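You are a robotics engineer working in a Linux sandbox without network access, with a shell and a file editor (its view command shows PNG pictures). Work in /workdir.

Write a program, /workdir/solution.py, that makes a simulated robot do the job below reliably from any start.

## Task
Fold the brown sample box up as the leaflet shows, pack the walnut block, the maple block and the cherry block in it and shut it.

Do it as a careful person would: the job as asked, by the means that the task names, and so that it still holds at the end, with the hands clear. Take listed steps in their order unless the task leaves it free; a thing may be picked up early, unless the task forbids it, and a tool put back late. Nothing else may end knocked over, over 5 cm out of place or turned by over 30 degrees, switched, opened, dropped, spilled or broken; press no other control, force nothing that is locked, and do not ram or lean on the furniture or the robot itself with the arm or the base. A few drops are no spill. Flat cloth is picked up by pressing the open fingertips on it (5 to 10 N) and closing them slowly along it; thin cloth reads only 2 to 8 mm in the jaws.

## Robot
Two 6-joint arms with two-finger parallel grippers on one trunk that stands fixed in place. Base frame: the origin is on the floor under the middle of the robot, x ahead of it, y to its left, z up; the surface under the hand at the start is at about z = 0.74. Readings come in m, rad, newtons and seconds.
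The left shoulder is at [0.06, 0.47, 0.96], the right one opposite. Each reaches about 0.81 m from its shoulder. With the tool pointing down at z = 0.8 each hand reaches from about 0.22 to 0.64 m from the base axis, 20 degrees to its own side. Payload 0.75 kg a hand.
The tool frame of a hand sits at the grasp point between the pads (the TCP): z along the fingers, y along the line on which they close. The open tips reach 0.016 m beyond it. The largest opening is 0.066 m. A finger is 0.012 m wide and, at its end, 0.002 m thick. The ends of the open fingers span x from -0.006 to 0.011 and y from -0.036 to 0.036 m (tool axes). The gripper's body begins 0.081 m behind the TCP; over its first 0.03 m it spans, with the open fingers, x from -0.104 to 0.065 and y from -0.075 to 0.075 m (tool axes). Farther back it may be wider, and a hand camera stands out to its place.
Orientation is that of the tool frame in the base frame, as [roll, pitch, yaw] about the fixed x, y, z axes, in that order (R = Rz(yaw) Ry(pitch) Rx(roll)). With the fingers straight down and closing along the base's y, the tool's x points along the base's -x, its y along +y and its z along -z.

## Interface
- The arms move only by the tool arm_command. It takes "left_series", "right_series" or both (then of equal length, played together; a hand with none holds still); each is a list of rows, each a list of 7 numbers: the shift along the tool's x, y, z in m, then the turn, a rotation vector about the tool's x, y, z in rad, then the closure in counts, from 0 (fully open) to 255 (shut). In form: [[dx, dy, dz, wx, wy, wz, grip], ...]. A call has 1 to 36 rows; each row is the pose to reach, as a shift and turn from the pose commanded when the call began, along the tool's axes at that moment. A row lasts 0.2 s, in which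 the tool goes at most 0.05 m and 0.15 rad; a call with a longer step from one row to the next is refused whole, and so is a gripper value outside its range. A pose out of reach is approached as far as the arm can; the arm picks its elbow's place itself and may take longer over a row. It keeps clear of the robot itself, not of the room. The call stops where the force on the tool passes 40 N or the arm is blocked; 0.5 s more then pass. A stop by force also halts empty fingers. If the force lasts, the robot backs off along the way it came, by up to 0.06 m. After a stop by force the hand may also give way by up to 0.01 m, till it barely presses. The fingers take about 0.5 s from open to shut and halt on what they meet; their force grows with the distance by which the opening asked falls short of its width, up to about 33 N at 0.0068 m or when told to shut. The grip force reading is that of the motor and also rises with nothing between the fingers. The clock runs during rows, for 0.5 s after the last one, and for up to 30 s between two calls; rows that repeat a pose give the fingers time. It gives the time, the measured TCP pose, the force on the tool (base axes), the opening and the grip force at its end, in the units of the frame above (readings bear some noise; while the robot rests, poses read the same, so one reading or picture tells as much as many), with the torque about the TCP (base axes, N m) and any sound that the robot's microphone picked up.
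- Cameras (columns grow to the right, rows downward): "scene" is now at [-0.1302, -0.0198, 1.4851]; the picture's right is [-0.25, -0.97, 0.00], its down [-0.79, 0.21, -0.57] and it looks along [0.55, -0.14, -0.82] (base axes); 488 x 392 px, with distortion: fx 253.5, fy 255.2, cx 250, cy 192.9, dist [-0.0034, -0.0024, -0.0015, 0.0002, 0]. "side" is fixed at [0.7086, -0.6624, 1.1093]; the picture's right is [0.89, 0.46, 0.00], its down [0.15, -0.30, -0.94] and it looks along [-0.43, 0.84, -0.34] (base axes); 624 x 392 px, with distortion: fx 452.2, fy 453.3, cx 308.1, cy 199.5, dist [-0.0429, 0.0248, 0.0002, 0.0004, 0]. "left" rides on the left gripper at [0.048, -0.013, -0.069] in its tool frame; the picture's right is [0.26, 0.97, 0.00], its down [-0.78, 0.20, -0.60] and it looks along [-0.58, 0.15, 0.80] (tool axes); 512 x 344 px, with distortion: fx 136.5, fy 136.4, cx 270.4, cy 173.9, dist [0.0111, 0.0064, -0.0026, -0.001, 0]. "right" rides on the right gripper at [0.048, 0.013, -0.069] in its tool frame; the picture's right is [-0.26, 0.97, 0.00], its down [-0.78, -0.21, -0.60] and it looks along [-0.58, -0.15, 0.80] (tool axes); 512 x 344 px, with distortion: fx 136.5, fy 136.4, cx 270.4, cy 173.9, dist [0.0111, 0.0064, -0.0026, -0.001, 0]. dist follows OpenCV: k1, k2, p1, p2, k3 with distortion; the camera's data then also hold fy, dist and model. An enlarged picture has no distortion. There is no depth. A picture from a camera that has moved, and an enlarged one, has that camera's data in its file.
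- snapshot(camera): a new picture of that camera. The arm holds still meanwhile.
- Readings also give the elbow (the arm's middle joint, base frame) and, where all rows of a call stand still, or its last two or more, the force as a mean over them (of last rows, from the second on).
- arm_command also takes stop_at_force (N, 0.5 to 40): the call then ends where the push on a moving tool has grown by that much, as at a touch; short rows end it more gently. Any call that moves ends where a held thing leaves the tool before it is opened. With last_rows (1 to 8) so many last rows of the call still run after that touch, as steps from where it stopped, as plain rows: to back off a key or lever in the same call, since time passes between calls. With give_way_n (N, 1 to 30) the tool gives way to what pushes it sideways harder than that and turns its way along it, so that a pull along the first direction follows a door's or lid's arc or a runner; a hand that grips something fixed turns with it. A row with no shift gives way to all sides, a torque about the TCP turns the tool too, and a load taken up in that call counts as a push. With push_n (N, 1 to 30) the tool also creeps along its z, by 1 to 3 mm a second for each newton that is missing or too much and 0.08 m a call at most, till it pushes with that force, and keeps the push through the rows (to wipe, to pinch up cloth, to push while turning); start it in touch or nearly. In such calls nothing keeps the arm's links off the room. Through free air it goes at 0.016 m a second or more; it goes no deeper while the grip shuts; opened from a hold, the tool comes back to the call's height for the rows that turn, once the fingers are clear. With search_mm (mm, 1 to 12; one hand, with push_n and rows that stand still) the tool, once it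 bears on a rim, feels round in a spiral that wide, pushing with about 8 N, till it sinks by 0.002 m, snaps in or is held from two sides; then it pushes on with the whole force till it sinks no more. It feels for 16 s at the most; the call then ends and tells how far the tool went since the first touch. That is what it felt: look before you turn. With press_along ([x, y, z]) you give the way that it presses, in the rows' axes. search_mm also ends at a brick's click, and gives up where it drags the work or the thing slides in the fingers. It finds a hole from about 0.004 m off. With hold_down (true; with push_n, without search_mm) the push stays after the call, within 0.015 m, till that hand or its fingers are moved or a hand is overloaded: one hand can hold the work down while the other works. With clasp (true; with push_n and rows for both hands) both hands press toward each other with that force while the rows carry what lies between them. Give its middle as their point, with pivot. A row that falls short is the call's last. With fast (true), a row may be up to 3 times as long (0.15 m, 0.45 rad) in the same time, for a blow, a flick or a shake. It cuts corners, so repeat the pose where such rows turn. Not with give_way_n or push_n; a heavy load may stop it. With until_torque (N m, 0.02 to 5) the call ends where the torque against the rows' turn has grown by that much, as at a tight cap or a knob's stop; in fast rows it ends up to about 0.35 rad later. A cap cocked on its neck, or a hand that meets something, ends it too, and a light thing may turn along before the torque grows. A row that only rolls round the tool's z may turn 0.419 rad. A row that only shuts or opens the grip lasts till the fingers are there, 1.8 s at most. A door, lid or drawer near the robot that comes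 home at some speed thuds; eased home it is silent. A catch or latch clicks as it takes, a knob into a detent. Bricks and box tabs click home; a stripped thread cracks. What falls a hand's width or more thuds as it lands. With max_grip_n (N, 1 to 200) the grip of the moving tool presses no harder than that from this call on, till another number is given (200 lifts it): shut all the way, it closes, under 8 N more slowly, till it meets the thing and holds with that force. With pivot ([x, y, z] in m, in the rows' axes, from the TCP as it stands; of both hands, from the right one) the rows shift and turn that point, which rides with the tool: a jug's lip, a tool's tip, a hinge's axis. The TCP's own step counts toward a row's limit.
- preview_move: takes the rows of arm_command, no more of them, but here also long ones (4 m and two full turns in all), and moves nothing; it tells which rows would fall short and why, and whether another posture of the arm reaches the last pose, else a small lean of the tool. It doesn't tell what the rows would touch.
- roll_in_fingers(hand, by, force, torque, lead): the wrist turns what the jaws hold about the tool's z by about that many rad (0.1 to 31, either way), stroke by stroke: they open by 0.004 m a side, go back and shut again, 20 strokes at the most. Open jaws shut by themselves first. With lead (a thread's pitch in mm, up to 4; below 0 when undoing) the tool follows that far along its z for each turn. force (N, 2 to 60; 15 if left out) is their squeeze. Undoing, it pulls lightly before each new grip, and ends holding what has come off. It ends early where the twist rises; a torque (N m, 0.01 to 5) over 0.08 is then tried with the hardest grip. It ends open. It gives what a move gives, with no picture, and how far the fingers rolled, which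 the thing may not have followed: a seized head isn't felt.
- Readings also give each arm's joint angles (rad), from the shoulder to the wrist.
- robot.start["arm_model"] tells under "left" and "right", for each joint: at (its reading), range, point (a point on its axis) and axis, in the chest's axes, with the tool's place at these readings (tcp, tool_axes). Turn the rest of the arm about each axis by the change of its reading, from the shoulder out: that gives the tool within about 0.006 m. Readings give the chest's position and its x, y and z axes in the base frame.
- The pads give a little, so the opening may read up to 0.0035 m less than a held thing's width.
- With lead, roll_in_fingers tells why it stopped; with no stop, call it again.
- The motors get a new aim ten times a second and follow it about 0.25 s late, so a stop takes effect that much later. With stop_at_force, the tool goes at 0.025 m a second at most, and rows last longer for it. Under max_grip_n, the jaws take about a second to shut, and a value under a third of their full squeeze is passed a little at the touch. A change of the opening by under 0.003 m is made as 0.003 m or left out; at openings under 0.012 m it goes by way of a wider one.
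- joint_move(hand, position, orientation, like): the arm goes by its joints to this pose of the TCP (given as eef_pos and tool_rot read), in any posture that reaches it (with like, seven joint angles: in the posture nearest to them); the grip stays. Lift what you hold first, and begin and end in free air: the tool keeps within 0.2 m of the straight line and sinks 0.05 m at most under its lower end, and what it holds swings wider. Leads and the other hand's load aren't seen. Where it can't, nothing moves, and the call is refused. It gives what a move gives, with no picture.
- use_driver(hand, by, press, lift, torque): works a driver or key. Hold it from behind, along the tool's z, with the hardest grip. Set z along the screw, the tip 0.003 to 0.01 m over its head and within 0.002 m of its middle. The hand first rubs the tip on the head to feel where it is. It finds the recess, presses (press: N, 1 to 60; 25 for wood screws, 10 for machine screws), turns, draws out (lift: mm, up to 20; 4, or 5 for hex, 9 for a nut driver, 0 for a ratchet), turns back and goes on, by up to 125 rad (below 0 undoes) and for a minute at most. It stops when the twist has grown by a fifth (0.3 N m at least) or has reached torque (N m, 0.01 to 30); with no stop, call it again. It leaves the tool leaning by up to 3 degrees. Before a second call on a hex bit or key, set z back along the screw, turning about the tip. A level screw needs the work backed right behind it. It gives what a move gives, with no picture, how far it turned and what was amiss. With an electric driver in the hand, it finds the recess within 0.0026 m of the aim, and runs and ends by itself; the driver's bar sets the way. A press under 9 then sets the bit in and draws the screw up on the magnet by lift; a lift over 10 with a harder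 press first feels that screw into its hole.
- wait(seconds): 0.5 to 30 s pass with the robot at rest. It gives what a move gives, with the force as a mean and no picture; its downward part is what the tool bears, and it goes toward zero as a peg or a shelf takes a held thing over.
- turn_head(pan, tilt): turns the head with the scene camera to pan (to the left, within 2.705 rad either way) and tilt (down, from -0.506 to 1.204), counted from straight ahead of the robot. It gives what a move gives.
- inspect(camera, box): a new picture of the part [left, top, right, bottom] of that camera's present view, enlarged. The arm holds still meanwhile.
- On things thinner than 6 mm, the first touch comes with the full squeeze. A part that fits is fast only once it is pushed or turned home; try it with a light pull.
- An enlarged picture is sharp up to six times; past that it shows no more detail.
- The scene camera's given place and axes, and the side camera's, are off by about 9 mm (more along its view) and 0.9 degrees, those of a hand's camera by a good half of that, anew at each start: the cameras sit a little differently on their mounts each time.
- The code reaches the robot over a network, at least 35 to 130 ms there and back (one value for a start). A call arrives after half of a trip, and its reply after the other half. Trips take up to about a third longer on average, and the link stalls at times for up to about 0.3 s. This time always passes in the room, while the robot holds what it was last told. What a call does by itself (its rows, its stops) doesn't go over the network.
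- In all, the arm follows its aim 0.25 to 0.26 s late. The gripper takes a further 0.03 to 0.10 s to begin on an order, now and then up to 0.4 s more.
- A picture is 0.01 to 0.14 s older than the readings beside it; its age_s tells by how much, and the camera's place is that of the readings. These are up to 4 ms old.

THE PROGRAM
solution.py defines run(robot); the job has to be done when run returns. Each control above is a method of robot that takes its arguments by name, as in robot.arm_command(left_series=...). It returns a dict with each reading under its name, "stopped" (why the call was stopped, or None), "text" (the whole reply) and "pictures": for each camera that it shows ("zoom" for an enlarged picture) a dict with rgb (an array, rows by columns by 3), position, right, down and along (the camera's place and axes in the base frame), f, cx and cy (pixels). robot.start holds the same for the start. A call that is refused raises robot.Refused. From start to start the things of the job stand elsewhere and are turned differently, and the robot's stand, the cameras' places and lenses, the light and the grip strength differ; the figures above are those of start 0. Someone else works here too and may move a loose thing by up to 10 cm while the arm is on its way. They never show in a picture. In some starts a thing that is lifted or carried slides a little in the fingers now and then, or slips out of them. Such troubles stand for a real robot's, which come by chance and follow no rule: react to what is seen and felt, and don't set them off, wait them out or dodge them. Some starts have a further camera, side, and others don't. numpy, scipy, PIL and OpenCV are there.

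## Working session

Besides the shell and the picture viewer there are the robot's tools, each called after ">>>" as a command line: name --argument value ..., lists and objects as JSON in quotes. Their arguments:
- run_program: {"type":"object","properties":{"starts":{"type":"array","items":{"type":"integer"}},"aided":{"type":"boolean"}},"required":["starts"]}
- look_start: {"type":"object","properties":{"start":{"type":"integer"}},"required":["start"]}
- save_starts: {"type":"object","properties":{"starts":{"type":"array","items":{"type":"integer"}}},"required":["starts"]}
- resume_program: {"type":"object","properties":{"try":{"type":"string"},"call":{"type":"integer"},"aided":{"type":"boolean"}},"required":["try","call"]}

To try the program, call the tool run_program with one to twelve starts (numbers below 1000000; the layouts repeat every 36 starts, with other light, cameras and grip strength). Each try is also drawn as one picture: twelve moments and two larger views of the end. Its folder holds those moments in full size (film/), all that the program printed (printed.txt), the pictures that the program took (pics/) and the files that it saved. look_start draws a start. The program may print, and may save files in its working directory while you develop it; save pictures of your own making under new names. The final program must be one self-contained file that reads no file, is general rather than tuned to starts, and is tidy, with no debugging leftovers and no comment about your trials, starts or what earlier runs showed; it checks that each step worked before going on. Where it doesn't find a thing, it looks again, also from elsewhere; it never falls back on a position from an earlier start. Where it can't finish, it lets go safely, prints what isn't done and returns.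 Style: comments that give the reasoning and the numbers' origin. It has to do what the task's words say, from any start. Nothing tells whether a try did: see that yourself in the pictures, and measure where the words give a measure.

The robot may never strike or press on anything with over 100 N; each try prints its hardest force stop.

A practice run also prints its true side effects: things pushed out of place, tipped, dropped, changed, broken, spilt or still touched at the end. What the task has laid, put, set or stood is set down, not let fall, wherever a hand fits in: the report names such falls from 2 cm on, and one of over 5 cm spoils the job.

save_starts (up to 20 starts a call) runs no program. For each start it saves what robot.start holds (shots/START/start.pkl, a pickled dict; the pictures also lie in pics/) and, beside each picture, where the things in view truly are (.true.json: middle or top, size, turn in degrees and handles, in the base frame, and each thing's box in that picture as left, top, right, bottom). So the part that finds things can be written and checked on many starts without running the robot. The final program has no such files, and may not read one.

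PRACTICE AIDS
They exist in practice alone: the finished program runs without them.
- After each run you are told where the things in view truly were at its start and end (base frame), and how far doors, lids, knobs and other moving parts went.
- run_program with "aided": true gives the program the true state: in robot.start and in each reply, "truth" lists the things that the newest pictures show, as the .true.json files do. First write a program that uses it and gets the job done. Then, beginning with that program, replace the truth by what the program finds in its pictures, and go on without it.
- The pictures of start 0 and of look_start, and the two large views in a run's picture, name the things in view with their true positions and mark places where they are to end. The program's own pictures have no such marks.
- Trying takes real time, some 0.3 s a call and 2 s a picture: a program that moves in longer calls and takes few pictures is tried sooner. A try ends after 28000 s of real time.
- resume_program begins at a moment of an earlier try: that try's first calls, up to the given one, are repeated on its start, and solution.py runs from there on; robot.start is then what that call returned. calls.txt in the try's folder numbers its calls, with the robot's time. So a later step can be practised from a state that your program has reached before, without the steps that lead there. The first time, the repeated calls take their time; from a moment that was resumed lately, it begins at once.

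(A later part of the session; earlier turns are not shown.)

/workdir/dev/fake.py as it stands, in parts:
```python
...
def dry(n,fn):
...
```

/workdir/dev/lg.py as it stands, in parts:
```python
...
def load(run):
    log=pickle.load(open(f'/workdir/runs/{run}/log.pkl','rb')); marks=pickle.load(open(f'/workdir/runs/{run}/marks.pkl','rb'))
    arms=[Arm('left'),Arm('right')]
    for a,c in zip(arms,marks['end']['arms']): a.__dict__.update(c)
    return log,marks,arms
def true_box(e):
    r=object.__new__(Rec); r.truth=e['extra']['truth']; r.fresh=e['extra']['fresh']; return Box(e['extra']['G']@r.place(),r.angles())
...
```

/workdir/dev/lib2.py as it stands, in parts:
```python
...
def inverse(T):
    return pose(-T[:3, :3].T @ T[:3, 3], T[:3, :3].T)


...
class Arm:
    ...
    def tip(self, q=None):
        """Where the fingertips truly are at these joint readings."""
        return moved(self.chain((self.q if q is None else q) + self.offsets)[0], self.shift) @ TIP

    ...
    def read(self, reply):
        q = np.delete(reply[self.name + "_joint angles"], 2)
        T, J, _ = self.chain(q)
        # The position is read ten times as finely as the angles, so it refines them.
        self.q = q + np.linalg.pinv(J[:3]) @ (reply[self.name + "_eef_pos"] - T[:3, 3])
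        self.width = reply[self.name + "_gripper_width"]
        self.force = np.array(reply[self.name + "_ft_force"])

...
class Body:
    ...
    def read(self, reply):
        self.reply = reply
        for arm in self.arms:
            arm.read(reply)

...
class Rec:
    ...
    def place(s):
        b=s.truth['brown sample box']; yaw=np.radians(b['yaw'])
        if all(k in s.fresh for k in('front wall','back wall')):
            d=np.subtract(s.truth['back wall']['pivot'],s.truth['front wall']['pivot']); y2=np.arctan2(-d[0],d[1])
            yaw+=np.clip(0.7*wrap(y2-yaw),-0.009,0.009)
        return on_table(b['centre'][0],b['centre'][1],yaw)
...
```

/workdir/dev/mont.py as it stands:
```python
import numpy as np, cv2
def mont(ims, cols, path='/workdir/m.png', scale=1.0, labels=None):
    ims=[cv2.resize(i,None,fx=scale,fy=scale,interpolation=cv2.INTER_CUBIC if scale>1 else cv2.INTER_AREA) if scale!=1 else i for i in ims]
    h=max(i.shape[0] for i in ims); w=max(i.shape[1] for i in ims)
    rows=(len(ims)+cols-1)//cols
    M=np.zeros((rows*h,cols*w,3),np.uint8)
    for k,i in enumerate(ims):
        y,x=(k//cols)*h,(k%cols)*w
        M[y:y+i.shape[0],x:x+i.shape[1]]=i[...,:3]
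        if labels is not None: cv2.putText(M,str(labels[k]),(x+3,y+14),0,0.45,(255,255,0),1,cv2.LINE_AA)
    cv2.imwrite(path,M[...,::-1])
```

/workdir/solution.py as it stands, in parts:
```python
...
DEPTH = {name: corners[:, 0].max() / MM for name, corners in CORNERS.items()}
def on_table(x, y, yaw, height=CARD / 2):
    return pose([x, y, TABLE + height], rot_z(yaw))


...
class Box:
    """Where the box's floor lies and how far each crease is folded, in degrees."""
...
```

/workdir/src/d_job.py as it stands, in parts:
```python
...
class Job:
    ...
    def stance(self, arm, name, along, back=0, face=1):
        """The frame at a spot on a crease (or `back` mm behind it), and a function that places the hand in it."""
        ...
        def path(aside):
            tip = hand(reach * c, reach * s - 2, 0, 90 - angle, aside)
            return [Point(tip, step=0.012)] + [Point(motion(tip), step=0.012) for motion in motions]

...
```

```bash
cd /workdir && cat src/z_dev.py dev/mk.sh dev/x1.py dev/x2.py dev/o.sh dev/lg.py dev/dry.py dev/fake.py; cat /tmp/t4.py
```

```text
# ---------------------------------------------------------------- dev harness
import pickle, time, os, traceback, copy
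np.set_printoptions(precision=3, suppress=True, linewidth=170)
def truth_name(n):
    n=n.replace('brown sample box ','').replace('right','far').replace('left','near').replace('lid wing','wing').replace('lid flap','flap')
    return n
def short(n): return ''.join(w[0] for w in n.split()) if ' ' in n else n
class Rec:
    def __init__(s,robot):
        s._r=robot; s.start=robot.start; s.Refused=robot.Refused; s.log=[]; s.truth={}; s.n=0; s.base=0; s.tag=''; s.t0=time.time(); s.fresh=set()
        s._tr(robot.start)
    def _tr(s,r):
        t=r.get('truth')
        if t is None: return
        if isinstance(t,dict): t=t['things']
        s.fresh=set()
        for x in t:
            k=truth_name(x['name']); s.truth[k]=x; s.fresh.add(k)
    def __getattr__(s,k):
        if k.startswith('_'): raise AttributeError(k)
        def f(**a):
            r=getattr(s._r,k)(**a); s.n+=1; s._tr(r)
            keep=dict(r)
            if 'pictures' in keep: keep['pictures']={c:dict(p,rgb=cv2.imencode('.png',p['rgb'])[1]) for c,p in (r['pictures'] or {}).items()}
            s.log.append(dict(call=k,args=a,r=keep,tag=s.tag,n=s.base+s.n,extra=s.extra() if keep.get('pictures') else None))
            ex=[l for l in r['text'].split('\n') if l and k in('arm_command','wait','joint_move') and not l.startswith(('left_','right_','time','chest','head','left joints','right joints','stops so far'))]
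            if ex: print('  !',s.base+s.n,s.tag,[x[:160] for x in ex])
            return r
        return f
    def extra(s): return None
    def place(s):
        b=s.truth['brown sample box']; yaw=np.radians(b['yaw'])
        if all(k in s.fresh for k in('front wall','back wall')):
            d=np.subtract(s.truth['back wall']['pivot'],s.truth['front wall']['pivot']); y2=np.arctan2(-d[0],d[1])
            yaw+=np.clip(0.7*wrap(y2-yaw),-0.009,0.009)
        return on_table(b['centre'][0],b['centre'][1],yaw)
    def angles(s): return {k:s.truth[k]['now'] for k in PANELS if k in s.truth}
    def block(s,n):
        b=s.truth[n+' block']; return on_table(b['centre'][0],b['centre'][1],np.radians(b['yaw']),b['centre'][2]-TABLE)
    def state(s):
        b=s.truth['brown sample box']
        return '%s y%g t%g '%(b['centre'][:2],b['yaw'],b.get('tilt',0))+' '.join('%s%s=%.0f'%(short(k),'' if k in s.fresh else '?',v) for k,v in s.angles().items() if abs(v)>0.6)
class Aided(Job):
    verbose=True
    def hand_view(s,arm):
        v=View(s.robot.snapshot(camera=arm.name)['pictures'][arm.name])
        v.cam=inverse(arm.chain(arm.q)[0]@TIP)@v.told
        v.pose=arm.tip()@v.cam@arm.mount
        for k in (1,-1): v.hide(apply(arm.tip(),finger_corners(k,arm.width)),9)
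        return v
    def zoom(s,P,half=0.2,camera='scene'):
        if camera not in s.cams:
            s.cams[camera]=View(s.robot.snapshot(camera=camera)['pictures'][camera])
        v=s.cams[camera]; u=v.pixels(np.array(P,float)); a=v.height/v.width; h=max(half*v.f[0]/np.linalg.norm(P-v.pose[:3,3]),v.width/12+.5)
        u=np.clip(u,[h,h*a],[v.width-1-h,v.height-1-h*a])
        return s.robot.inspect(camera=camera,box=[int(u[0]-h),int(u[1]-h*a),int(u[0]+h),int(u[1]+h*a)])
    def begin(s):
        r=s.robot; s.cams={}; s.G=np.eye(4)
        r.turn_head(pan=0.0,tilt=1.0)
        for arm in s.arms: s.body.fix_aim(arm,s.rest(arm))
        s.zoom([0.42,0.05,TABLE],0.5); s.zoom([0.32,0.1,TABLE],0.3)
        B=B0=r.place(); shots=[]; blank=np.array([B0[0,3],B0[1,3],yaw_of(B0)])
        for arm in s.arms:
            m=-arm.sign
            for x,y,z,az,tilt,jaws in CALIBRATION:
                s.body.move({arm:[Point(pose([x,m*y,z],lean(m*az,tilt,m*jaws)),step=0.035,by_joints=True)]},learn=True)
                v=s.hand_view(arm); X,info,n,share=search_blank(v,inverse(v.pose)@B)
                if n>40 and share>0.7:
                    shots.append((arm,arm.q.copy(),v.cam,X,info)); B,chi=calibrate(s.arms,shots,blank)
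            s.retire(arm)
        s.zoom([0.32,0.1,TABLE],0.3)
        print('cal',len(shots),'chi max',chi.max().round(1),'moved',(r.place()-B0)[:2,3])
        s.G=B@inverse(r.place()); print('G',untwist(s.G)*1000)
        v=s.cams['scene']; X,Y=np.meshgrid(np.arange(0.5,0.8,0.003),np.arange(-0.4,0.6,0.003),indexing='ij')
        im=sample(v.rgb,v.pixels(np.stack([X,Y,X*0+TABLE],-1))).min(-1); n,lab,st,_=cv2.connectedComponentsWithStats((im>0.72*np.percentile(im,95)).astype(np.uint8))
        k=1+st[1:,4].argmax(); foot=X[lab==k].min(); row=(lab==k)&(X<foot+0.03); s.leaflet=(foot-0.01,Y[row].min(),Y[row].max()); print('leaflet',np.round(s.leaflet,3))
        s.look()
    def look(s):
        s.zoom(s.box.at(0,65) if s.box else [0.32,0.1,TABLE],0.29)
        s.box=Box(s.G@s.robot.place(),s.robot.angles())
        if s.verbose: print('    look',s.robot.base+s.robot.n,s.robot.state())
    def find_blocks(s):
        s.zoom([0.48,0.05,TABLE],0.55)
        s.blocks={n:s.G@s.robot.block(n) for n in BLOCKS}; s.box=Box(s.G@s.robot.place(),s.robot.angles())
        print('    blocks',[(n,*p[:3,3].round(3).tolist(),round(np.degrees(yaw_of(p)))) for n,p in s.blocks.items()])
    def still_there(s,name,arm):
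        s.hand_view(arm); return apart(s.G@s.robot.block(name),s.blocks[name])[0]<0.005
    def note(s,what,arm,info=(),half=0.16):
        s.zoom(s.box.at(0,65),0.29)
        print('  ',what,s.robot.base+s.robot.n,((apply(inverse(s.box.place),arm.tip()[:3,3]))*1e3).round(1),((arm.tip()-arm.tip(arm.planned))[:3,3]*1e3).round(1),'w%.1f g%.1f'%(arm.width*1e3,s.body.reply[arm.name+'_gripper_force']),arm.force,s.robot.state())
    def mark(s,name):
        n=s.robot.base+s.robot.n
        s.marks[name]=copy.deepcopy(dict(n=n,arms=[a.__dict__ for a in s.arms],truth=s.robot.truth,job=plain({k:v for k,v in s.__dict__.items() if k not in('robot','body','left','right','arms','marks')})))
        print('MARK',name,n,'t %.0f'%s.body.reply['time'])
def plain(x):
    if isinstance(x,(Box,View)): return ('obj',type(x).__name__,x.__dict__)
    if isinstance(x,dict): return {k:plain(v) for k,v in x.items()}
    return x
def unplain(x):
    if isinstance(x,tuple) and len(x)==3 and isinstance(x[0],str) and x[0]=='obj':
        o=object.__new__(globals()[x[1]]); o.__dict__.update(x[2]); return o
    if isinstance(x,dict): return {k:unplain(v) for k,v in x.items()}
    return x
def play(robot,steps,source=None,cls=None,quiet=False):
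    """source: (glob of runs, mark): the run whose mark matches the present readings is taken."""
    import glob
    import sys; real=sys.stdout
    if quiet: sys.stdout=open('out.txt','w')
    robot=Rec(robot); job=(cls or Aided)(robot); job.marks={}
    if source:
        best=[]
        for f in glob.glob('/workdir/runs/%s/marks.pkl'%source[0]):
            m=pickle.load(open(f,'rb')).get(source[1])
            if m: best.append((sum(np.abs(a.q-c['q']).sum() for a,c in zip(job.arms,m['arms'])),f,m))
        d,f,m=min(best,key=lambda b:b[0]); print('resumed',f,source[1],round(d,4))
        for a,c in zip(job.arms,m['arms']): a.__dict__.update(c)
        job.body.read(robot.start); job.__dict__.update(unplain(m['job'])); robot.base=m['n']
        for k,v in m['truth'].items(): robot.truth.setdefault(k,v)
    robot.extra=lambda:dict(q=[a.q.copy() for a in job.arms],width=[a.width for a in job.arms],cal=[(a.offsets,a.shift,a.mount) for a in job.arms],G=getattr(job,'G',None),truth=copy.deepcopy(robot.truth),fresh=set(robot.fresh),box=job.box and (job.box.place.copy(),dict(job.box.angles)))
    try:
        for step in steps:
            name=step if isinstance(step,str) else step.__name__
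            robot.tag=name; print('==',name)
            getattr(job,step)() if isinstance(step,str) else step(job)
            job.mark(name)
    except Exception: traceback.print_exc(file=__import__('sys').stdout)
    job.mark('end')
    pickle.dump(job.marks,open('marks.pkl','wb')); pickle.dump(robot.log,open('log.pkl','wb'))
    sys.stdout.flush(); sys.stdout=real
    print('real s',round(time.time()-robot.t0),'calls',robot.n)
#!/bin/bash
# usage: mk.sh experiment.py
cd /workdir; cat src/a_core.py src/b_box.py src/c_vision.py src/d_job.py src/z_dev.py > dev/lib2.py; cat dev/lib2.py $1 > solution.py; python3 -c "import ast;ast.parse(open('/workdir/solution.py').read())"
def run(robot):
    play(robot,['begin','clear_table','place_blank','far_side','near_side','fold_ears','front_up','front_roll','wings'],quiet=True)
def run(robot):
    play(robot,['place_blank','fold_sides','fold_wings'],('025_*','place_blank'),quiet=True)
#!/bin/bash
# usage: o.sh RUN from-mark [width]
sed -n "/== $2/,\$p" /workdir/runs/$1/out.txt | grep -v "^  File\|~~\|\^\^\|^    [a-zA-Z_.]*[( ].*(\|^Traceback" | sed 's/ [a-z]*?\?=-\?1\b//g' | cut -c1-${3:-170}
import sys,pickle
sys.path.insert(0,'/workdir/dev')
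from lib2 import *
from mont import mont
def load(run):
    log=pickle.load(open(f'/workdir/runs/{run}/log.pkl','rb')); marks=pickle.load(open(f'/workdir/runs/{run}/marks.pkl','rb'))
    arms=[Arm('left'),Arm('right')]
    for a,c in zip(arms,marks['end']['arms']): a.__dict__.update(c)
    return log,marks,arms
def true_box(e):
    r=object.__new__(Rec); r.truth=e['extra']['truth']; r.fresh=e['extra']['fresh']; return Box(e['extra']['G']@r.place(),r.angles())
def pic(e):
    k,p=list(e['r']['pictures'].items())[0]; return dict(p,rgb=cv2.imdecode(p['rgb'],1))
def pics(run,ns,cols=3,scale=1.0):
    log=load(run)[0]; es=[e for e in log if e['n'] in ns and e['r'].get('pictures')]
    mont([pic(e)['rgb'] for e in es],cols,labels=[e['n'] for e in es],scale=scale)
if __name__=='__main__':
    if sys.argv[1]=='p':
        ns=[int(x) for x in sys.argv[3:]] if '-' not in sys.argv[3] else range(int(sys.argv[3].split('-')[0]),int(sys.argv[3].split('-')[1])+1)
        pics(sys.argv[2],ns,int(os.environ.get('C',3)),float(os.environ.get('S',1)))
    else:
        run,k,name,lo,hi=sys.argv[1:6]; log,marks,arms=load(run); arm=arms['lr'.index(k)]; box=None
        for e in log:
            if e['extra'] and e['extra']['G'] is not None: box=true_box(e)
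            if int(lo)<=e['n']<=int(hi) and e['call']=='arm_command' and arm.name+'_series' in e['args']:
                arm.read(e['r']); T=inverse(box.crease(name))@arm.tip(); f=np.sign(T[0,1])
                t=[(T[:3,3]+s*f*T[:3,1]*arm.width/2)[[0,2]]*1e3 for s in(-1,1)]
                print(e['n'],len(e['args'][arm.name+'_series']),'in',t[0].round(1),'out',t[1].round(1),'w %.1f'%(arm.width*1e3),'cmd %.1f'%(66*(1-e['args'][arm.name+'_series'][-1][6]/255)),'g',e['r'][arm.name+'_gripper_force'],'F',arm.force,'M',e['r'][arm.name+'_torque'])
# kinematic dry run with a rough collision model (no simulation)
exec(open('/workdir/dev/fake.py').read())
def grid(x,y,z,st=8):
    a=[np.linspace(l,h,int((h-l)/st)+2) for l,h in (x,y,z)]
    P=np.array(list(itertools.product(*a))); keep=sum((P[:,i]==a[i][0])|(P[:,i]==a[i][-1]) for i in range(3))>0
    return P[keep]*MM
def hand_points(arm,q,w):
    F=[]
    for side in (1,-1):
        c=finger_corners(side,w).reshape(5,4,3)
        for a,b in zip(c[:-1],c[1:]):
            for s in np.linspace(0,1,5): F.append(a+s*(b-a))
    F=np.vstack(F); y=13*arm.sign
    B=np.vstack([grid((-18,18),(-80,80),(-125,-97)),grid((30,66),(y-16,y+16),(-105,-72)),grid((-106,-60),(-22,22),(-165,-115)),grid((-40,40),(-40,40),(-215,-125),12)])
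    T=arm.tip(q); _,_,(sh,el,wr)=arm.chain(q)
    A=np.vstack([a+s*(b-a) for a,b in ((sh,el),(el,wr)) for s in np.linspace(0,1,15)])
    return apply(T,F),apply(T,B),A
def watch(job,verbose=True):
    body=job.body; job.tag=''
    def move(paths,**o):
        R={arm:Body.rows(arm,pts) for arm,pts in paths.items()}; n=max(map(len,R.values())); worst=[9,9,9,9,9]
        for i in range(n):
            for arm,rows in R.items():
                q,w,p=rows[min(i,len(rows)-1)]; arm.planned=arm.q=q; arm.opening=w; arm.width=max(w,0.035); arm.push=p
            H=[hand_points(a,a.q,a.opening) for a in job.arms]; P=[np.vstack(h[:2]) for h in H]
            d=min(gap(*P),gap(H[0][2],P[1])-0.04,gap(H[1][2],P[0])-0.04)
            allp=np.vstack(P); deck=np.hypot(np.maximum(allp[:,0]-0.17,0),np.maximum(allp[:,2]-0.833,0)).min()
            worst=np.minimum(worst,[d,min(h[1][:,2].min() for h in H)-TABLE,deck,min(a.q[4] for a in job.arms),min(a.q[2] for a in job.arms)])
        job.nrows+=n; job.ncalls+=1
        if verbose and (worst[0]<0.025 or worst[1]<0.03 or worst[2]<0.015 or worst[3]<0.4): print('   ',job.ncalls,'hands %.0f body-table %.0f deck %.0f q4 %.2f q2 %.2f'%(*(np.array(worst[:3])*1e3),*worst[3:]))
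        return None
    body.move=move; job.ncalls=0; job.note=lambda *a,**k:None; job.slow=False
# kinematic dry run: checks only that the code runs and the poses are reachable
import sys,pickle,json,glob
exec(open('/workdir/solution.py').read())
class Fake:
    Refused=Exception
    def __init__(s,n):
        s.start=pickle.load(open(f'/workdir/shots/{n}/start.pkl','rb'))
def dry(n,fn):
    f=Fake(n); job=Job(f); body=job.body
    T={}
    for g in glob.glob(f'/workdir/shots/{n}/pics/*.true.json'):
        for t in json.load(open(g))['things']: T[t['name']]=t
    b=T['brown sample box']; job.box=Box(on_table(*b['centre'][:2],np.radians(b['yaw'])))
    job.blocks={k:on_table(*T[k+' block']['centre'][:2],np.radians(T[k+' block']['yaw']),0.009) for k in BLOCKS}
    my=b['centre'][1]*0.6+0.05
    job.leaflet=(max(0.58,max(outline(p,BLOCK/2)[:,0].max() for p in job.blocks.values())+0.02),my-0.21,my+0.21)
    job.nrows=0
    def move(paths,**o):
        for arm,pts in paths.items():
            rows=Body.rows(arm,pts); arm.planned=arm.q=rows[-1][0]; arm.opening=rows[-1][1]; arm.width=max(arm.opening,0.035); job.nrows+=len(rows)
        return None
    body.move=move; job.look=job.find_blocks=lambda *a,**k:None; job.note=lambda *a,**k:print('   ',a[0],np.round(a[2],1) if len(a)>2 else ''); job.still_there=lambda *a:True
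    for a in job.arms: a.planned=a.q=a.joints_for(job.rest(a))
    fn(job)
exec(open('/workdir/dev/dry.py').read())
def g(job):
    watch(job); job.box=Box(WORK); job.robot.wait=lambda **k:None
    def until(name,angle,action,tries=3):
        print(name,angle); action(); job.retire(*job.arms); job.box.angles[name]={5:10,7:12,8:12,35:46}.get(angle,88)
    job.until=until
    def shift(y): job.box.place=on_table(0.39,y,0)
    job.far_side(); job.near_side()
    se=job.swing_ear
    def swing(name,arm): print(name); job.box.angles[name]=-20; se(name,arm); job.box.angles[name]=88
    job.swing_ear=swing; job.fold_ears(); job.shift_box(-0.04); job.shift_box=shift
    job.front_up(); job.front_roll(); job.box.angles.update({'front wall':90,'wall top':90,'inner wall':90}); job.wings(); print(job.nrows,job.ncalls)
dry(1,g)
```

```bash
cd /workdir && cat src/c_vision.py; ls runs | tail -20; ls runs/030_start5 runs/030_start5/film
```

```text
# ---------------------------------------------------------------- pictures

OUTLINE = [(0, -176.1), (27.5, -176.1), (29.5, -179), (60.5, -179), (62.5, -176.1), (76, -176.1), (78.6, -127.1),
           (82.5, -127.1), None,
           (84.2, -127.1), (84.2, -136.7), (114.8, -136.7), (124.7, -116.9), (124.7, -78.6), (126.6, -78.6),
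           (126.6, 78.6), (124.7, 78.6), (124.7, 110.3), (114.8, 130.6), (84.2, 130.6), None,
           (77.8, 133.3), (84.2, 134.4), (92.3, 139.8), (102.2, 151.5), (114.4, 172.4), (114.4, 258.4),
           (77.8, 272.4), (77.8, 279.6), (72.7, 280), (61.2, 316), (0, 316), None,
           (26.9, -77), (26.9, -72.4), (63.3, -72.4), (63.3, -77), (26.9, -77)]


def outline_samples():
    points, normals = [], []
    for a, b in zip(OUTLINE[:-1], OUTLINE[1:]):
        if a is None or b is None or np.hypot(*np.subtract(b, a)) < 6:
            continue
        length, t = np.hypot(*np.subtract(b, a)), unit(np.subtract(b, a))
        count = max(1, int((length - 3) / 4))
        for s, side in itertools.product((np.arange(count) + 0.5) / count, (1, -1)):
            p = a + t * (1.5 + s * (length - 3))
            points.append([side * p[0] * MM, p[1] * MM, CARD / 2])
            normals.append([side * t[1], -t[0], 0])
    return np.array(points), np.array(normals)


RIM, RIM_OUT = outline_samples()


def finger_corners(side, width):
    """Corners of a finger's hull in the tip frame."""
    return np.array([[x * half * MM, side * (width / 2 + y * MM), -back * MM]
                     for back, half, inner, outer in ((0, 6, 0, 2), (16, 11.5, 0, 8), (56, 25, 4, 23), (73, 30, 6, 25), (97, 17, 6, 25))
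                     for x in (-1, 1) for y in (inner, outer)])


def sample(image, uv):
    grid = np.asarray(uv, np.float32).reshape(len(uv), -1, 2)
    values = cv2.remap(image, grid[..., 0], grid[..., 1], cv2.INTER_LINEAR, borderMode=cv2.BORDER_REPLICATE)
    return values.reshape(uv.shape[:-1] + image.shape[2:])


class View:
    """A picture and the camera that took it."""

    def __init__(self, picture):
        self.rgb = picture["rgb"].astype(np.float32)
        self.height, self.width = self.rgb.shape[:2]
        self.f = np.array([picture["f"], picture.get("fy", picture["f"])])
        self.centre = np.array([picture["cx"], picture["cy"]])
        self.dist = picture.get("dist")
        u, _, v = np.linalg.svd(np.column_stack([picture["right"], picture["down"], picture["along"]]))
        self.told = self.pose = pose(picture["position"], u @ v)
        self.free = np.ones(self.rgb.shape[:2], np.float32)
        self.warm = cv2.GaussianBlur(self.rgb[..., 0] - self.rgb[..., 2], (0, 0), 0.7)

    def lens(self, points):
        """Pixels of points given in the camera's frame."""
        xy = points[..., :2] / np.maximum(points[..., 2:], 1e-3)
        if self.dist is not None:
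            k1, k2, p1, p2, k3 = self.dist
            x, y = np.moveaxis(np.clip(xy, -4, 4), -1, 0)
            r2 = x * x + y * y
            k = 1 + r2 * (k1 + r2 * (k2 + r2 * k3))
            xy = np.stack([x * k + 2 * p1 * x * y + p2 * (r2 + 2 * x * x), y * k + p1 * (r2 + 2 * y * y) + 2 * p2 * x * y], -1)
        return self.centre + self.f * xy

    def pixels(self, points):
        return self.lens(apply(inverse(self.pose), points))

    def inside(self, uv, margin=3):
        return ((uv > margin) & (uv < [self.width - 1 - margin, self.height - 1 - margin])).all(-1)

    def hide(self, corners, margin):
        """Mark the pixels behind a convex thing as of no use."""
        local = apply(inverse(self.pose), corners)
        i, j = np.triu_indices(len(local), 1)
        dense = np.concatenate([local[i] + s * (local[j] - local[i]) for s in np.linspace(0, 1, 7)])
        dense = dense[dense[:, 2] > 0.004]
        if len(dense) > 2:
            hull = cv2.convexHull(np.clip(self.lens(dense), -3000, 3000).astype(np.int32))
            cv2.fillConvexPoly(self.free, hull, 0)
            cv2.polylines(self.free, [hull], True, 0, 2 * margin + 1)


def fit_blank(view, X, reaches=(16, 10, 6, 4, 3, 2, 2)):
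    """Refine the flat blank's pose X in a camera's frame from the steps from card to table.
    Returns the pose, its information matrix, and the number and share of the rim's points that fit."""
    along = np.cross(RIM_OUT, [0, 0, 1.0])
    for reach in reaches:
        uv = view.lens(apply(X, RIM))
        t = unit(view.lens(apply(X, RIM + 1e-4 * along)) - uv)
        n = np.column_stack([t[:, 1], -t[:, 0]])
        n *= np.sign(((view.lens(apply(X, RIM + 1e-4 * RIM_OUT)) - uv) * n).sum(1))[:, None]
        steps = np.arange(-reach - 1, reach + 1.01, 0.5)
        line = uv[:, None] + n[:, None] * steps[:, None]
        warm = sample(view.warm, line)
        drop = (warm[:, :-2] - warm[:, 2:]) * (sample(view.free, line)[:, 1:-1] > 0.99)
        i, k = np.arange(len(uv)), np.clip(drop.argmax(1), 1, drop.shape[1] - 2)
        a, b, c = drop[i, k - 1], drop[i, k], drop[i, k + 1]
        edge = uv + n * (steps[k + 1] + 0.25 * np.clip((a - c) / np.minimum(a - 2 * b + c, -1e-6), -2, 2))[:, None]
        seen = (apply(X, RIM)[:, 2] > 0.02) & view.inside(uv) & (sample(view.free, uv[:, None])[:, 0] > 0.99)
        used = seen & (b > 3)
        if used.sum() < 20:
            return X, np.zeros((6, 6)), 0, 0
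        for _ in range(4):
            local = apply(X, RIM)
            miss = ((edge - view.lens(local)) * n).sum(1)
            slope = np.column_stack([((view.lens(local + d) - view.lens(local)) * n).sum(1) / 1e-5 for d in 1e-5 * np.eye(3)])
            J = np.hstack([slope, np.cross(local, slope)])
            weight = used / (1 + (miss / max(0.4, reach / 4)) ** 2)
            information = J.T @ (J * weight[:, None])
            damping = np.diag([1e4] * 3 + [1e2] * 3) * (reach / 4) ** 2 * (10 if reach > 5 else 1)
            X = twist(np.linalg.solve(information + damping, J.T @ (weight * miss))) @ X
    good = (used & (np.abs(miss) < 1)).sum()
    return X, information, good, good / seen.sum()


def search_blank(view, X):
    """As fit_blank, from a guess that may be some degrees off: first try turns of the camera."""
    best = []
    for a, b in itertools.product(np.radians(np.arange(-10, 10.1, 1.25)), repeat=2):
        Y = pose(R=rot([a, b, 0])) @ X
        local = apply(Y, RIM)
        uv = view.lens(local)
        n = unit(view.lens(apply(Y, RIM + 1e-4 * RIM_OUT)) - uv)
        pair = np.stack([uv - 4 * n, uv + 4 * n], 1)
        seen = (local[:, 2] > 0.02) & view.inside(uv) & (sample(view.free, pair).min(1) > 0.99)
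        best.append((np.clip(-np.diff(sample(view.warm, pair))[:, 0], -20, 20) @ seen, a, b))
    fits = [fit_blank(view, pose(R=rot([a, b, 0])) @ X) for _, a, b in sorted(best)[-3:] + [(0, 0, 0)]]
    return max(fits, key=lambda fit: fit[2] * fit[3])


def calibrate(arms, shots, blank):
    """Fit joint offsets, base shift and camera mount of both arms, and the blank's place,
    to shots of (arm, joints, camera in the tip frame as told, blank in the camera, information)."""
    spread = np.r_[np.tile(np.r_[[0.012, 0.012, 0.015, 0.04, 0.04, 0.04], [0.006] * 3, [0.005] * 3, [0.008] * 3], 2), 0.03, 0.03, 0.1]
    floor = np.diag([0.0004 ** 2] * 3 + [0.0015 ** 2] * 3)
    roots = [np.linalg.cholesky(np.linalg.inv(0.4 * np.linalg.inv(s[4] + np.eye(6)) + floor)).T for s in shots]

    def take(x):
        x = x * spread
        for arm, part in zip(arms, (x[:15], x[15:30])):
            arm.offsets, arm.shift, arm.mount = part[:6], part[6:9], twist(part[9:])
        return on_table(*(blank + x[30:]))

    def misses(x):
        B = take(x)
        return np.concatenate([x] + [root @ untwist(X @ inverse(B) @ arm.tip(q) @ camera @ arm.mount)
                                     for root, (arm, q, camera, X, _) in zip(roots, shots)])

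    fit = least_squares(misses, np.zeros(33), method="lm")
    return take(fit.x), np.sqrt((fit.fun[33:].reshape(-1, 6) ** 2).mean(1))
019_start1
020_start1
021_start1
022_start1
023_start1
024_start1
025_start1
025_start5
025_start9
026_start5
027_start5
028_start2
028_start3
028_start5
029_start2
029_start3
029_start5
030_start2
030_start3
030_start5
runs/030_start5:
calls.txt
film
film.png
log.pkl
marks.pkl
out.txt
pics
printed.txt
solution.py

runs/030_start5/film:
00_0s.png
01_26s.png
02_51s.png
03_96s.png
04_123s.png
05_160s.png
06_202s.png
07_278s.png
08_376s.png
09_529s.png
10_656s.png
11_787s.png
```

```bash
cd /workdir && cat runs/030_start5/out.txt | sed -n '/== far_side/,$p' | cut -c1-200 | head -90; python3 dev/lg.py p 030_start5 150-200; ls start0/pics
```

```text
== far_side
   peak 105 [-43.9  23.8 145.4] [-4.6 -0.6 -6.7] w46.6 g4.3 [-21.4  18.4   4.3] [0.42, -0.105] y2 t41 fw=2 bw=13 fs=41 ns=9 fw=4
    look 111 [0.398, -0.105] y2 t0 fs=9 ns=1 fw=1
    look 114 [0.398, -0.106] y2 t0 fs=9 ns=1 fw=1
   peak 119 [ 35.  -44.6  19.4] [5.1 0.6 7.4] w44.9 g0.7 [ 4.8 -0.1 17.9] [0.395, -0.108] y0 t0 fs=140 ns=1 ffe=-10 fbe=-10 fw?=1
    look 126 [0.395, -0.108] y0 t0 fs=87 ns=1 ffe=-12 fbe?=-12 fw=1
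MARK far_side 126 t 274
== near_side
   rolled 133 [ 27.2 -27.4 122.8] [ 0.7 -2.4 -2.8] w1.9 g25.9 [11.1 14.5 -7. ] [0.373, -0.112] y-1 t42 bw=13 lid=6 fs=87 ns=41 ffe=-12 fbe=-12 nbe=1 fw?=1 nw=4
    look 138 [0.396, -0.111] y0 t0 fs=86 ns=13 ffe=-12 fbe?=-12 nbe?=1 fw=1 nw=1
    look 141 [0.397, -0.112] y0 t0 fs=86 ns=13 ffe=-12 fbe=-12 nbe=1 fw=1 nw=1
   peak 146 [-30.7 -44.3  21. ] [0.3 0.7 5.9] w45.6 g2.6 [-15.7 -14.1  23.5] [0.4, -0.112] y1 t0 fs=86 ns=144 ffe=-12 nfe=-20 fbe=-12 nbe=-20 fw?=1 nw?=1
    look 153 [0.4, -0.112] y1 t0 fs=86 ns=92 ffe=-12 nfe=-31 fbe?=-12 nbe?=-31 fw=1 nw=1
MARK near_side 153 t 366
== fold_ears
    look 166 [0.404, -0.112] y3 t0 fw=1 fs=87 ns=92 ffe=-1 nfe=-2 fbe?=-12 nbe?=-31 fw=1 nw=1
    look 177 [0.409, -0.113] y4 t0 fs=87 ns=92 nfe=-1 fbe?=-12 nbe?=-31 fw=1 nw=1
    look 188 [0.413, -0.115] y6 t0 fs=87 ns=92 ffe=1 fbe?=-12 nbe?=-31 fw=1 nw=1
    look 200 [0.415, -0.114] y6 t0 fs=87 ns=92 nfe=-7 fw=1 nw=1
    look 211 [0.418, -0.113] y5 t0 fw=1 fs=87 ns=92 ffe=-1 nfe=-7 fbe?=1 nbe?=1 fw=1 nw=1
  ! 215 fold_ears ['stopped in row 23 (left hand): the force on the tool passed its limit at 40 N (the readings are from after the stop); the commanded pose is now the measured one']
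    look 223 [0.435, -0.122] y3 t0 fw=1 fs=85 ns=92 ffe=-1 nfe=-7 fbe?=-1 nbe?=4 fw?=1 nw=1
MARK fold_ears 223 t 597
== front_up
    look 231 [0.407, -0.034] y-1 t0 fs?=85 ns?=89 ffe=-1 nfe=-7 fbe?=-1 nbe=4 fw=1 nw=1
    look 239 [0.408, -0.039] y-1 t0 fs?=85 ns?=86 ffe=-1 nfe=-7 fbe?=-1 nbe=3 fw=1 nw=1
    look 247 [0.408, -0.038] y-1 t0 fs?=85 ns?=83 ffe=-1 nfe=-7 fbe?=-1 nbe=3 fw=1 nw=1
    look 248 [0.408, -0.038] y-1 t0 fs?=85 ns?=83 ffe=-1 nfe=-7 fbe?=-1 nbe=3 fw=1 nw=1
    look 251 [0.408, -0.038] y-1 t0 fs=85 ns=83 ffe=-1 nfe=-7 fbe=-1 nbe=3 fw=1 nw=1
   peak 256 [  9.3 -55.5 106. ] [ 9.3  2.7 22.4] w45.1 g0.1 [-13.4 -12.3  -0.3] [0.409, -0.039] y-1 t0 fs=85 ns=83 ffe=-1 nfe=-7 fbe=-1 nbe=3 fw?=1 nw?=1
    look 262 [0.409, -0.04] y-1 t0 fs?=85 ns=83 ffe=-1 nfe=-7 fbe?=-1 nbe=3 fw=1 nw=1
    look 265 [0.41, -0.041] y-1 t0 fs=85 ns=83 ffe=-1 nfe=-7 fbe=-1 nbe=3 fw=1 nw=1
   peak 270 [  8.8 -55.5 105.2] [ 8.9  2.7 21.6] w45.1 g0.1 [-13.6 -12.4   0.5] [0.411, -0.042] y-1 t0 fs=85 ns=83 ffe=-1 nfe=-7 fbe=-1 nbe=3 fw?=1 nw?=1
    look 276 [0.411, -0.042] y-1 t0 fs?=85 ns=83 ffe=-1 nfe=-7 fbe?=-1 nbe=3 fw=1 nw=1
   rolled 283 [-83.   13.2  73.9] [ 1.6  8.5 -6.4] w1.9 g28.9 [-14.3  35.1   0.2] [0.411, -0.053] y0 t21 fw=2 wt=13 iw=6 bw=-1 fs=85 ns=85 nfe=-11 fbe=-1 nbe=3 fw?=1 nw=1
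    look 288 [0.409, -0.043] y-1 t0 fw=1 wt=1 iw=1 fs?=85 ns=83 nfe=-8 fbe?=-1 nbe=3 fw=1 nw=1
   rolled 295 [-82.   14.3  73.5] [ 2.7  9.5 -6.9] w1.9 g28.8 [-14.4  35.5   1.2] [0.41, -0.053] y1 t20 fw=2 wt=12 iw=6 bw=-1 fs=85 ns=85 ffe=2 nfe=-12 fbe=-1 nbe=3 fw?=1 nw=1
    look 300 [0.411, -0.035] y0 t0 fw=1 wt=1 iw=1 flap=1 fs?=85 ns?=82 ffe=2 nfe=-7 fbe?=-1 nbe=3 fw=1 nw=1
   rolled 307 [-80.8  16.8  74.4] [ 4.1 11.8 -5.4] w1.9 g28.6 [-12.   28.5  -2.1] [0.415, -0.054] y3 t16 fw=3 wt=8 iw=6 bw=-1 flap?=1 fs=85 ns=80 ffe=2 nfe=-7 fbe=-1 nbe=3 fw?=1 nw=1
    look 312 [0.412, -0.039] y1 t0 fw=1 wt=1 iw=1 flap=1 fs?=85 ns?=80 ffe=2 nfe=-7 fbe?=-1 nbe=3 fw=1 nw=1
Traceback (most recent call last):
  File "solution.py", line 1149, in play
    getattr(job,step)() if isinstance(step,str) else step(job)
    ~~~~~~~~~~~~~~~~~^^
  File "solution.py", line 1012, in front_up
    self.until("front wall", 5, lambda: self.tip_over("front wall", (0, -100), self.left, "near side", 40, 32, 0.5))
    ~~~~~~~~~~^^^^^^^^^^^^^^^^^^^^^^^^^^^^^^^^^^^^^^^^^^^^^^^^^^^^^^^^^^^^^^^^^^^^^^^^^^^^^^^^^^^^^^^^^^^^^^^^^^^^^^
  File "solution.py", line 916, in until
    raise Trouble(f"the {name} does not stay up")
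<run_path>.Trouble: the front wall does not stay up
MARK end 312 t 787
000_left.json
000_left.png
000_right.json
000_right.png
000_scene.json
000_scene.png
000_side.json
000_side.png
```

View /workdir/runs/030_start5/film.png

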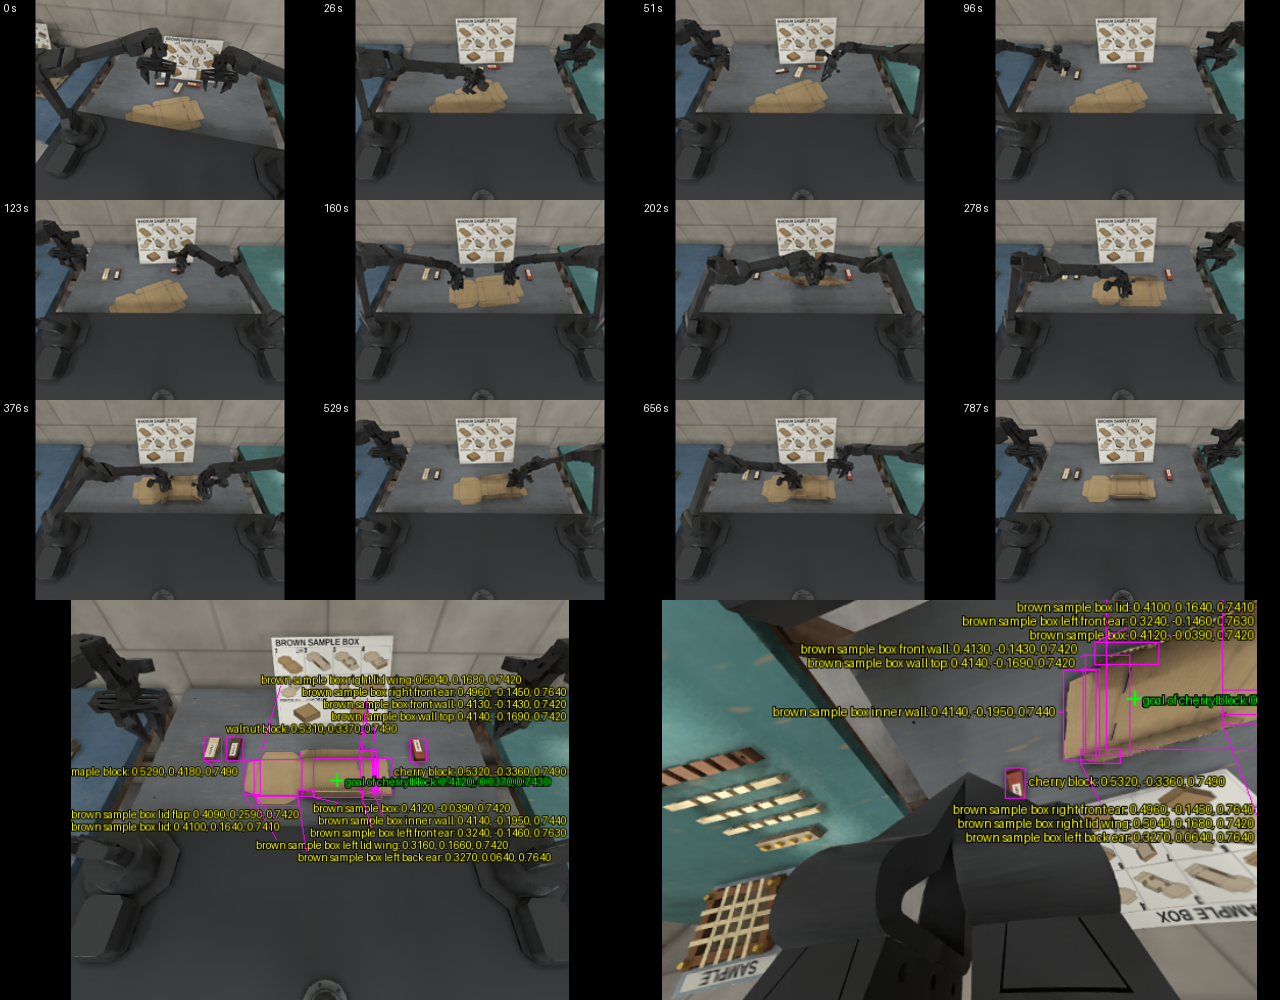

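```bash
cd /workdir && cat > /tmp/p1.py <<'E'
import sys; sys.path.insert(0,'/workdir/dev')
from lg import *
log,marks,arms=load('030_start5')
box=None
for e in log:
    if e['extra'] and e['extra']['G'] is not None: box=true_box(e)
    if 223<=e['n']<=247:
        s='%d %s '%(e['n'],e['call'])
        if e['call']=='arm_command':
            for arm in arms:
                if arm.name+'_series' in e['args']:
                    arm.read(e['r']); T=inverse(box.place)@arm.tip()
                    s+='%s n%d p%s z%s y%s w%.1f g%.1f F%s'%(arm.name,len(e['args'][arm.name+'_series']),(T[:3,3]*1e3).round(1),T[:3,2].round(2),T[:3,1].round(2),arm.width*1e3,e['r'][arm.name+'_gripper_force'],arm.force)
        print(s, box.place[:3,3].round(3) if e['call']=='inspect' else '')
E
python3 /tmp/p1.py
```

```text
223 inspect  [ 0.433 -0.127  0.741]
224 arm_command right n15 p[-68.8   0.  113.9] z[-0.    0.03 -1.  ] y[-1.    0.02  0.  ] w32.4 g0.0 F[-10.  -10.5  -0.6] 
225 arm_command right n6 p[-68.1   1.5  42.9] z[-0.01  0.03 -1.  ] y[-1.    0.01  0.01] w32.4 g0.0 F[2.3 3.7 6. ] 
226 arm_command right n5 p[-68.8   1.   40.5] z[-0.01  0.02 -1.  ] y[-1.    0.01  0.01] w1.9 g28.6 F[-5.3 -5.4  4.9] 
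227 arm_command right n9 p[-104.2   94.5   43.5] z[-0.    0.03 -1.  ] y[-1.    0.07  0.  ] w1.9 g29.1 F[-10.1 -15.5   1.6] 
228 arm_command right n5 p[-103.4   95.3   78.7] z[ 0.    0.03 -1.  ] y[-1.    0.07  0.  ] w33.8 g0.0 F[-0.5 -0.1 -8.5] 
229 arm_command right n5 p[-103.8   93.5  112.7] z[ 0.    0.02 -1.  ] y[-1.    0.07  0.  ] w33.8 g0.0 F[-1.  -0.9 -7.6] 
230 arm_command right n15 p[-126.6 -272.1  272.6] z[ 0.04  0.02 -1.  ] y[0.07 1.   0.03] w33.8 g0.0 F[12.6  2.4  2.7] 
231 inspect  [ 0.406 -0.039  0.741]
232 arm_command right n15 p[-68.3  -0.2 113.5] z[ 0.06  0.03 -1.  ] y[-1.    0.02 -0.06] w33.8 g0.0 F[ -8.7 -15.3   1.8] 
233 arm_command right n6 p[-68.3   2.6  42.2] z[ 0.05  0.02 -1.  ] y[-1.    0.01 -0.05] w33.8 g0.0 F[0.7 1.1 4.7] 
234 arm_command right n5 p[-68.8   2.2  40.9] z[ 0.05  0.02 -1.  ] y[-1.    0.02 -0.05] w1.9 g28.5 F[-0.3 -0.7  4.1] 
235 arm_command right n2 p[-82.2  -0.8  40.9] z[ 0.05  0.02 -1.  ] y[-1.    0.01 -0.05] w1.9 g29.1 F[11.4 16.9 -4.6] 
236 arm_command right n5 p[-83.9  -0.   77.4] z[ 0.05  0.02 -1.  ] y[-1.    0.01 -0.05] w33.8 g0.0 F[-0.4  0.  -8.6] 
237 arm_command right n5 p[-85.3  -1.  111. ] z[ 0.05  0.03 -1.  ] y[-1.    0.   -0.05] w33.8 g0.1 F[ 0.9 -0.6 -8.8] 
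238 arm_command right n15 p[ -79.7 -366.6  271.3] z[ 0.04  0.03 -1.  ] y[-0.    1.    0.03] w33.8 g0.0 F[12.1  2.4  2.4] 
239 inspect  [ 0.407 -0.044  0.741]
240 arm_command right n15 p[-70.1   0.7 112.4] z[ 0.11  0.03 -0.99] y[-0.99  0.02 -0.11] w33.8 g0.1 F[ -8.5 -14.3   0.7] 
241 arm_command right n6 p[-70.9   2.9  41.5] z[ 0.1   0.03 -0.99] y[-0.99  0.02 -0.1 ] w33.8 g0.0 F[2.  3.6 5.7] 
242 arm_command right n5 p[-71.2   0.2  38. ] z[ 0.1   0.02 -0.99] y[-0.99  0.02 -0.1 ] w1.9 g29.1 F[ 0.5 -0.3  3.7] 
243 arm_command right n2 p[-85.8   3.2  39.5] z[ 0.11  0.02 -0.99] y[-0.99  0.01 -0.11] w1.9 g28.9 F[10.8 17.  -6.3] 
244 arm_command right n5 p[-89.3   3.6  75.5] z[ 0.1   0.03 -0.99] y[-0.99 -0.   -0.1 ] w33.8 g0.2 F[ 0.9  0.4 -9. ] 
245 arm_command right n5 p[-90.6   3.2 110.2] z[ 0.1   0.03 -0.99] y[-0.99 -0.01 -0.1 ] w33.8 g0.0 F[ 1.3 -0.4 -8.4] 
246 arm_command right n15 p[ -79.5 -360.8  270.4] z[ 0.03  0.03 -1.  ] y[-0.    1.    0.03] w33.8 g0.1 F[12.3  2.6  3.1] 
247 inspect  [ 0.407 -0.043  0.741]
```

```bash
cd /workdir && diff <(sed -n '/def carry_wall/,/def sweep/p' runs/030_start5/solution.py) <(sed -n '/def carry_wall/,/def sweep/p' src/d_job.py); cat > /tmp/p2.py <<'E'
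exec(open('/workdir/dev/dry.py').read())
def g(job):
    job.box=Box(on_table(0.406,-0.039,0),{'near side':89,'far side':85})
    print(DEPTH)
    for w in ('near side','far side'):
        c,hand=job.stance(job.right,w,0,face=-1)
        print(inverse(job.box.place)@hand(0.4,21,0,1,0))
dry(1,g)
E
python3 /tmp/p2.py; python3 - <<'E'
import sys; sys.path.insert(0,'/workdir/dev')
from lg import *
log,marks,arms=load('030_start5')
for e in log:
    if e['n'] in (153,223,231,239): print(e['extra']['truth']['brown sample box'], e['extra']['truth']['near side'],e['extra']['G'][:3,3], e['extra']['box'][0][:3,3])
E
```

```text
{'floor': np.float64(81.5), 'front wall': np.float64(45.0), 'wall top': np.float64(6.800000000000001), 'inner wall': np.float64(42.800000000000004), 'back wall': np.float64(45.0), 'lid': np.float64(152.7), 'flap': np.float64(36.8), 'far side': np.float64(45.09999999999999), 'near side': np.float64(45.09999999999999), 'far front ear': np.float64(58.39999999999999), 'near front ear': np.float64(58.400000000000006), 'far back ear': np.float64(52.3), 'near back ear': np.float64(52.3), 'far wing': np.float64(37.4), 'near wing': np.float64(37.4)}
[[-0.    -1.     0.017 -0.082]
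 [-1.     0.    -0.     0.   ]
 [ 0.    -0.017 -1.     0.021]
 [ 0.     0.     0.     1.   ]]
[[ 0.    -1.    -0.017  0.082]
 [-1.     0.     0.     0.   ]
 [ 0.     0.017 -1.     0.021]
 [ 0.     0.     0.     1.   ]]
{'name': 'brown sample box', 'centre': [0.4, -0.112, 0.742], 'size': [0.163, 0.163, 0.003], 'yaw': 1.0, 'tilt': 0, 'foot_top_z': [0.74, 0.743]} {'name': 'brown sample box left side', 'centre': [0.319, -0.113, 0.764], 'moves': 'turns', 'axis': [-0.02, 1.0, 0.0], 'pivot': [0.318, -0.113, 0.742], 'now': 92.1, 'shut_open': [90.0, 0.0]} [-0.001 -0.003  0.   ] [ 0.395 -0.117  0.741]
{'name': 'brown sample box', 'centre': [0.435, -0.122, 0.742], 'size': [0.163, 0.163, 0.003], 'yaw': 3.0, 'tilt': 0, 'foot_top_z': [0.74, 0.743]} {'name': 'brown sample box left side', 'centre': [0.354, -0.125, 0.764], 'moves': 'turns', 'axis': [-0.04, 1.0, 0.0], 'pivot': [0.353, -0.125, 0.742], 'now': 92.3, 'shut_open': [90.0, 0.0]} [-0.001 -0.003  0.   ] [ 0.416 -0.118  0.741]
{'name': 'brown sample box', 'centre': [0.407, -0.034, 0.742], 'size': [0.163, 0.163, 0.003], 'yaw': -1.0, 'tilt': 0, 'foot_top_z': [0.74, 0.743]} {'name': 'brown sample box left side', 'centre': [0.325, -0.033, 0.764], 'moves': 'turns', 'axis': [0.01, 1.0, 0.0], 'pivot': [0.325, -0.033, 0.742], 'now': 89.1, 'shut_open': [90.0, 0.0]} [-0.001 -0.003  0.   ] [ 0.433 -0.127  0.741]
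{'name': 'brown sample box', 'centre': [0.408, -0.039, 0.742], 'size': [0.163, 0.163, 0.003], 'yaw': -1.0, 'tilt': 0, 'foot_top_z': [0.74, 0.743]} {'name': 'brown sample box left side', 'centre': [0.325, -0.038, 0.764], 'moves': 'turns', 'axis': [0.02, 1.0, 0.0], 'pivot': [0.327, -0.038, 0.742], 'now': 86.0, 'shut_open': [90.0, 0.0]} [-0.001 -0.003  0.   ] [ 0.406 -0.039  0.741]
```

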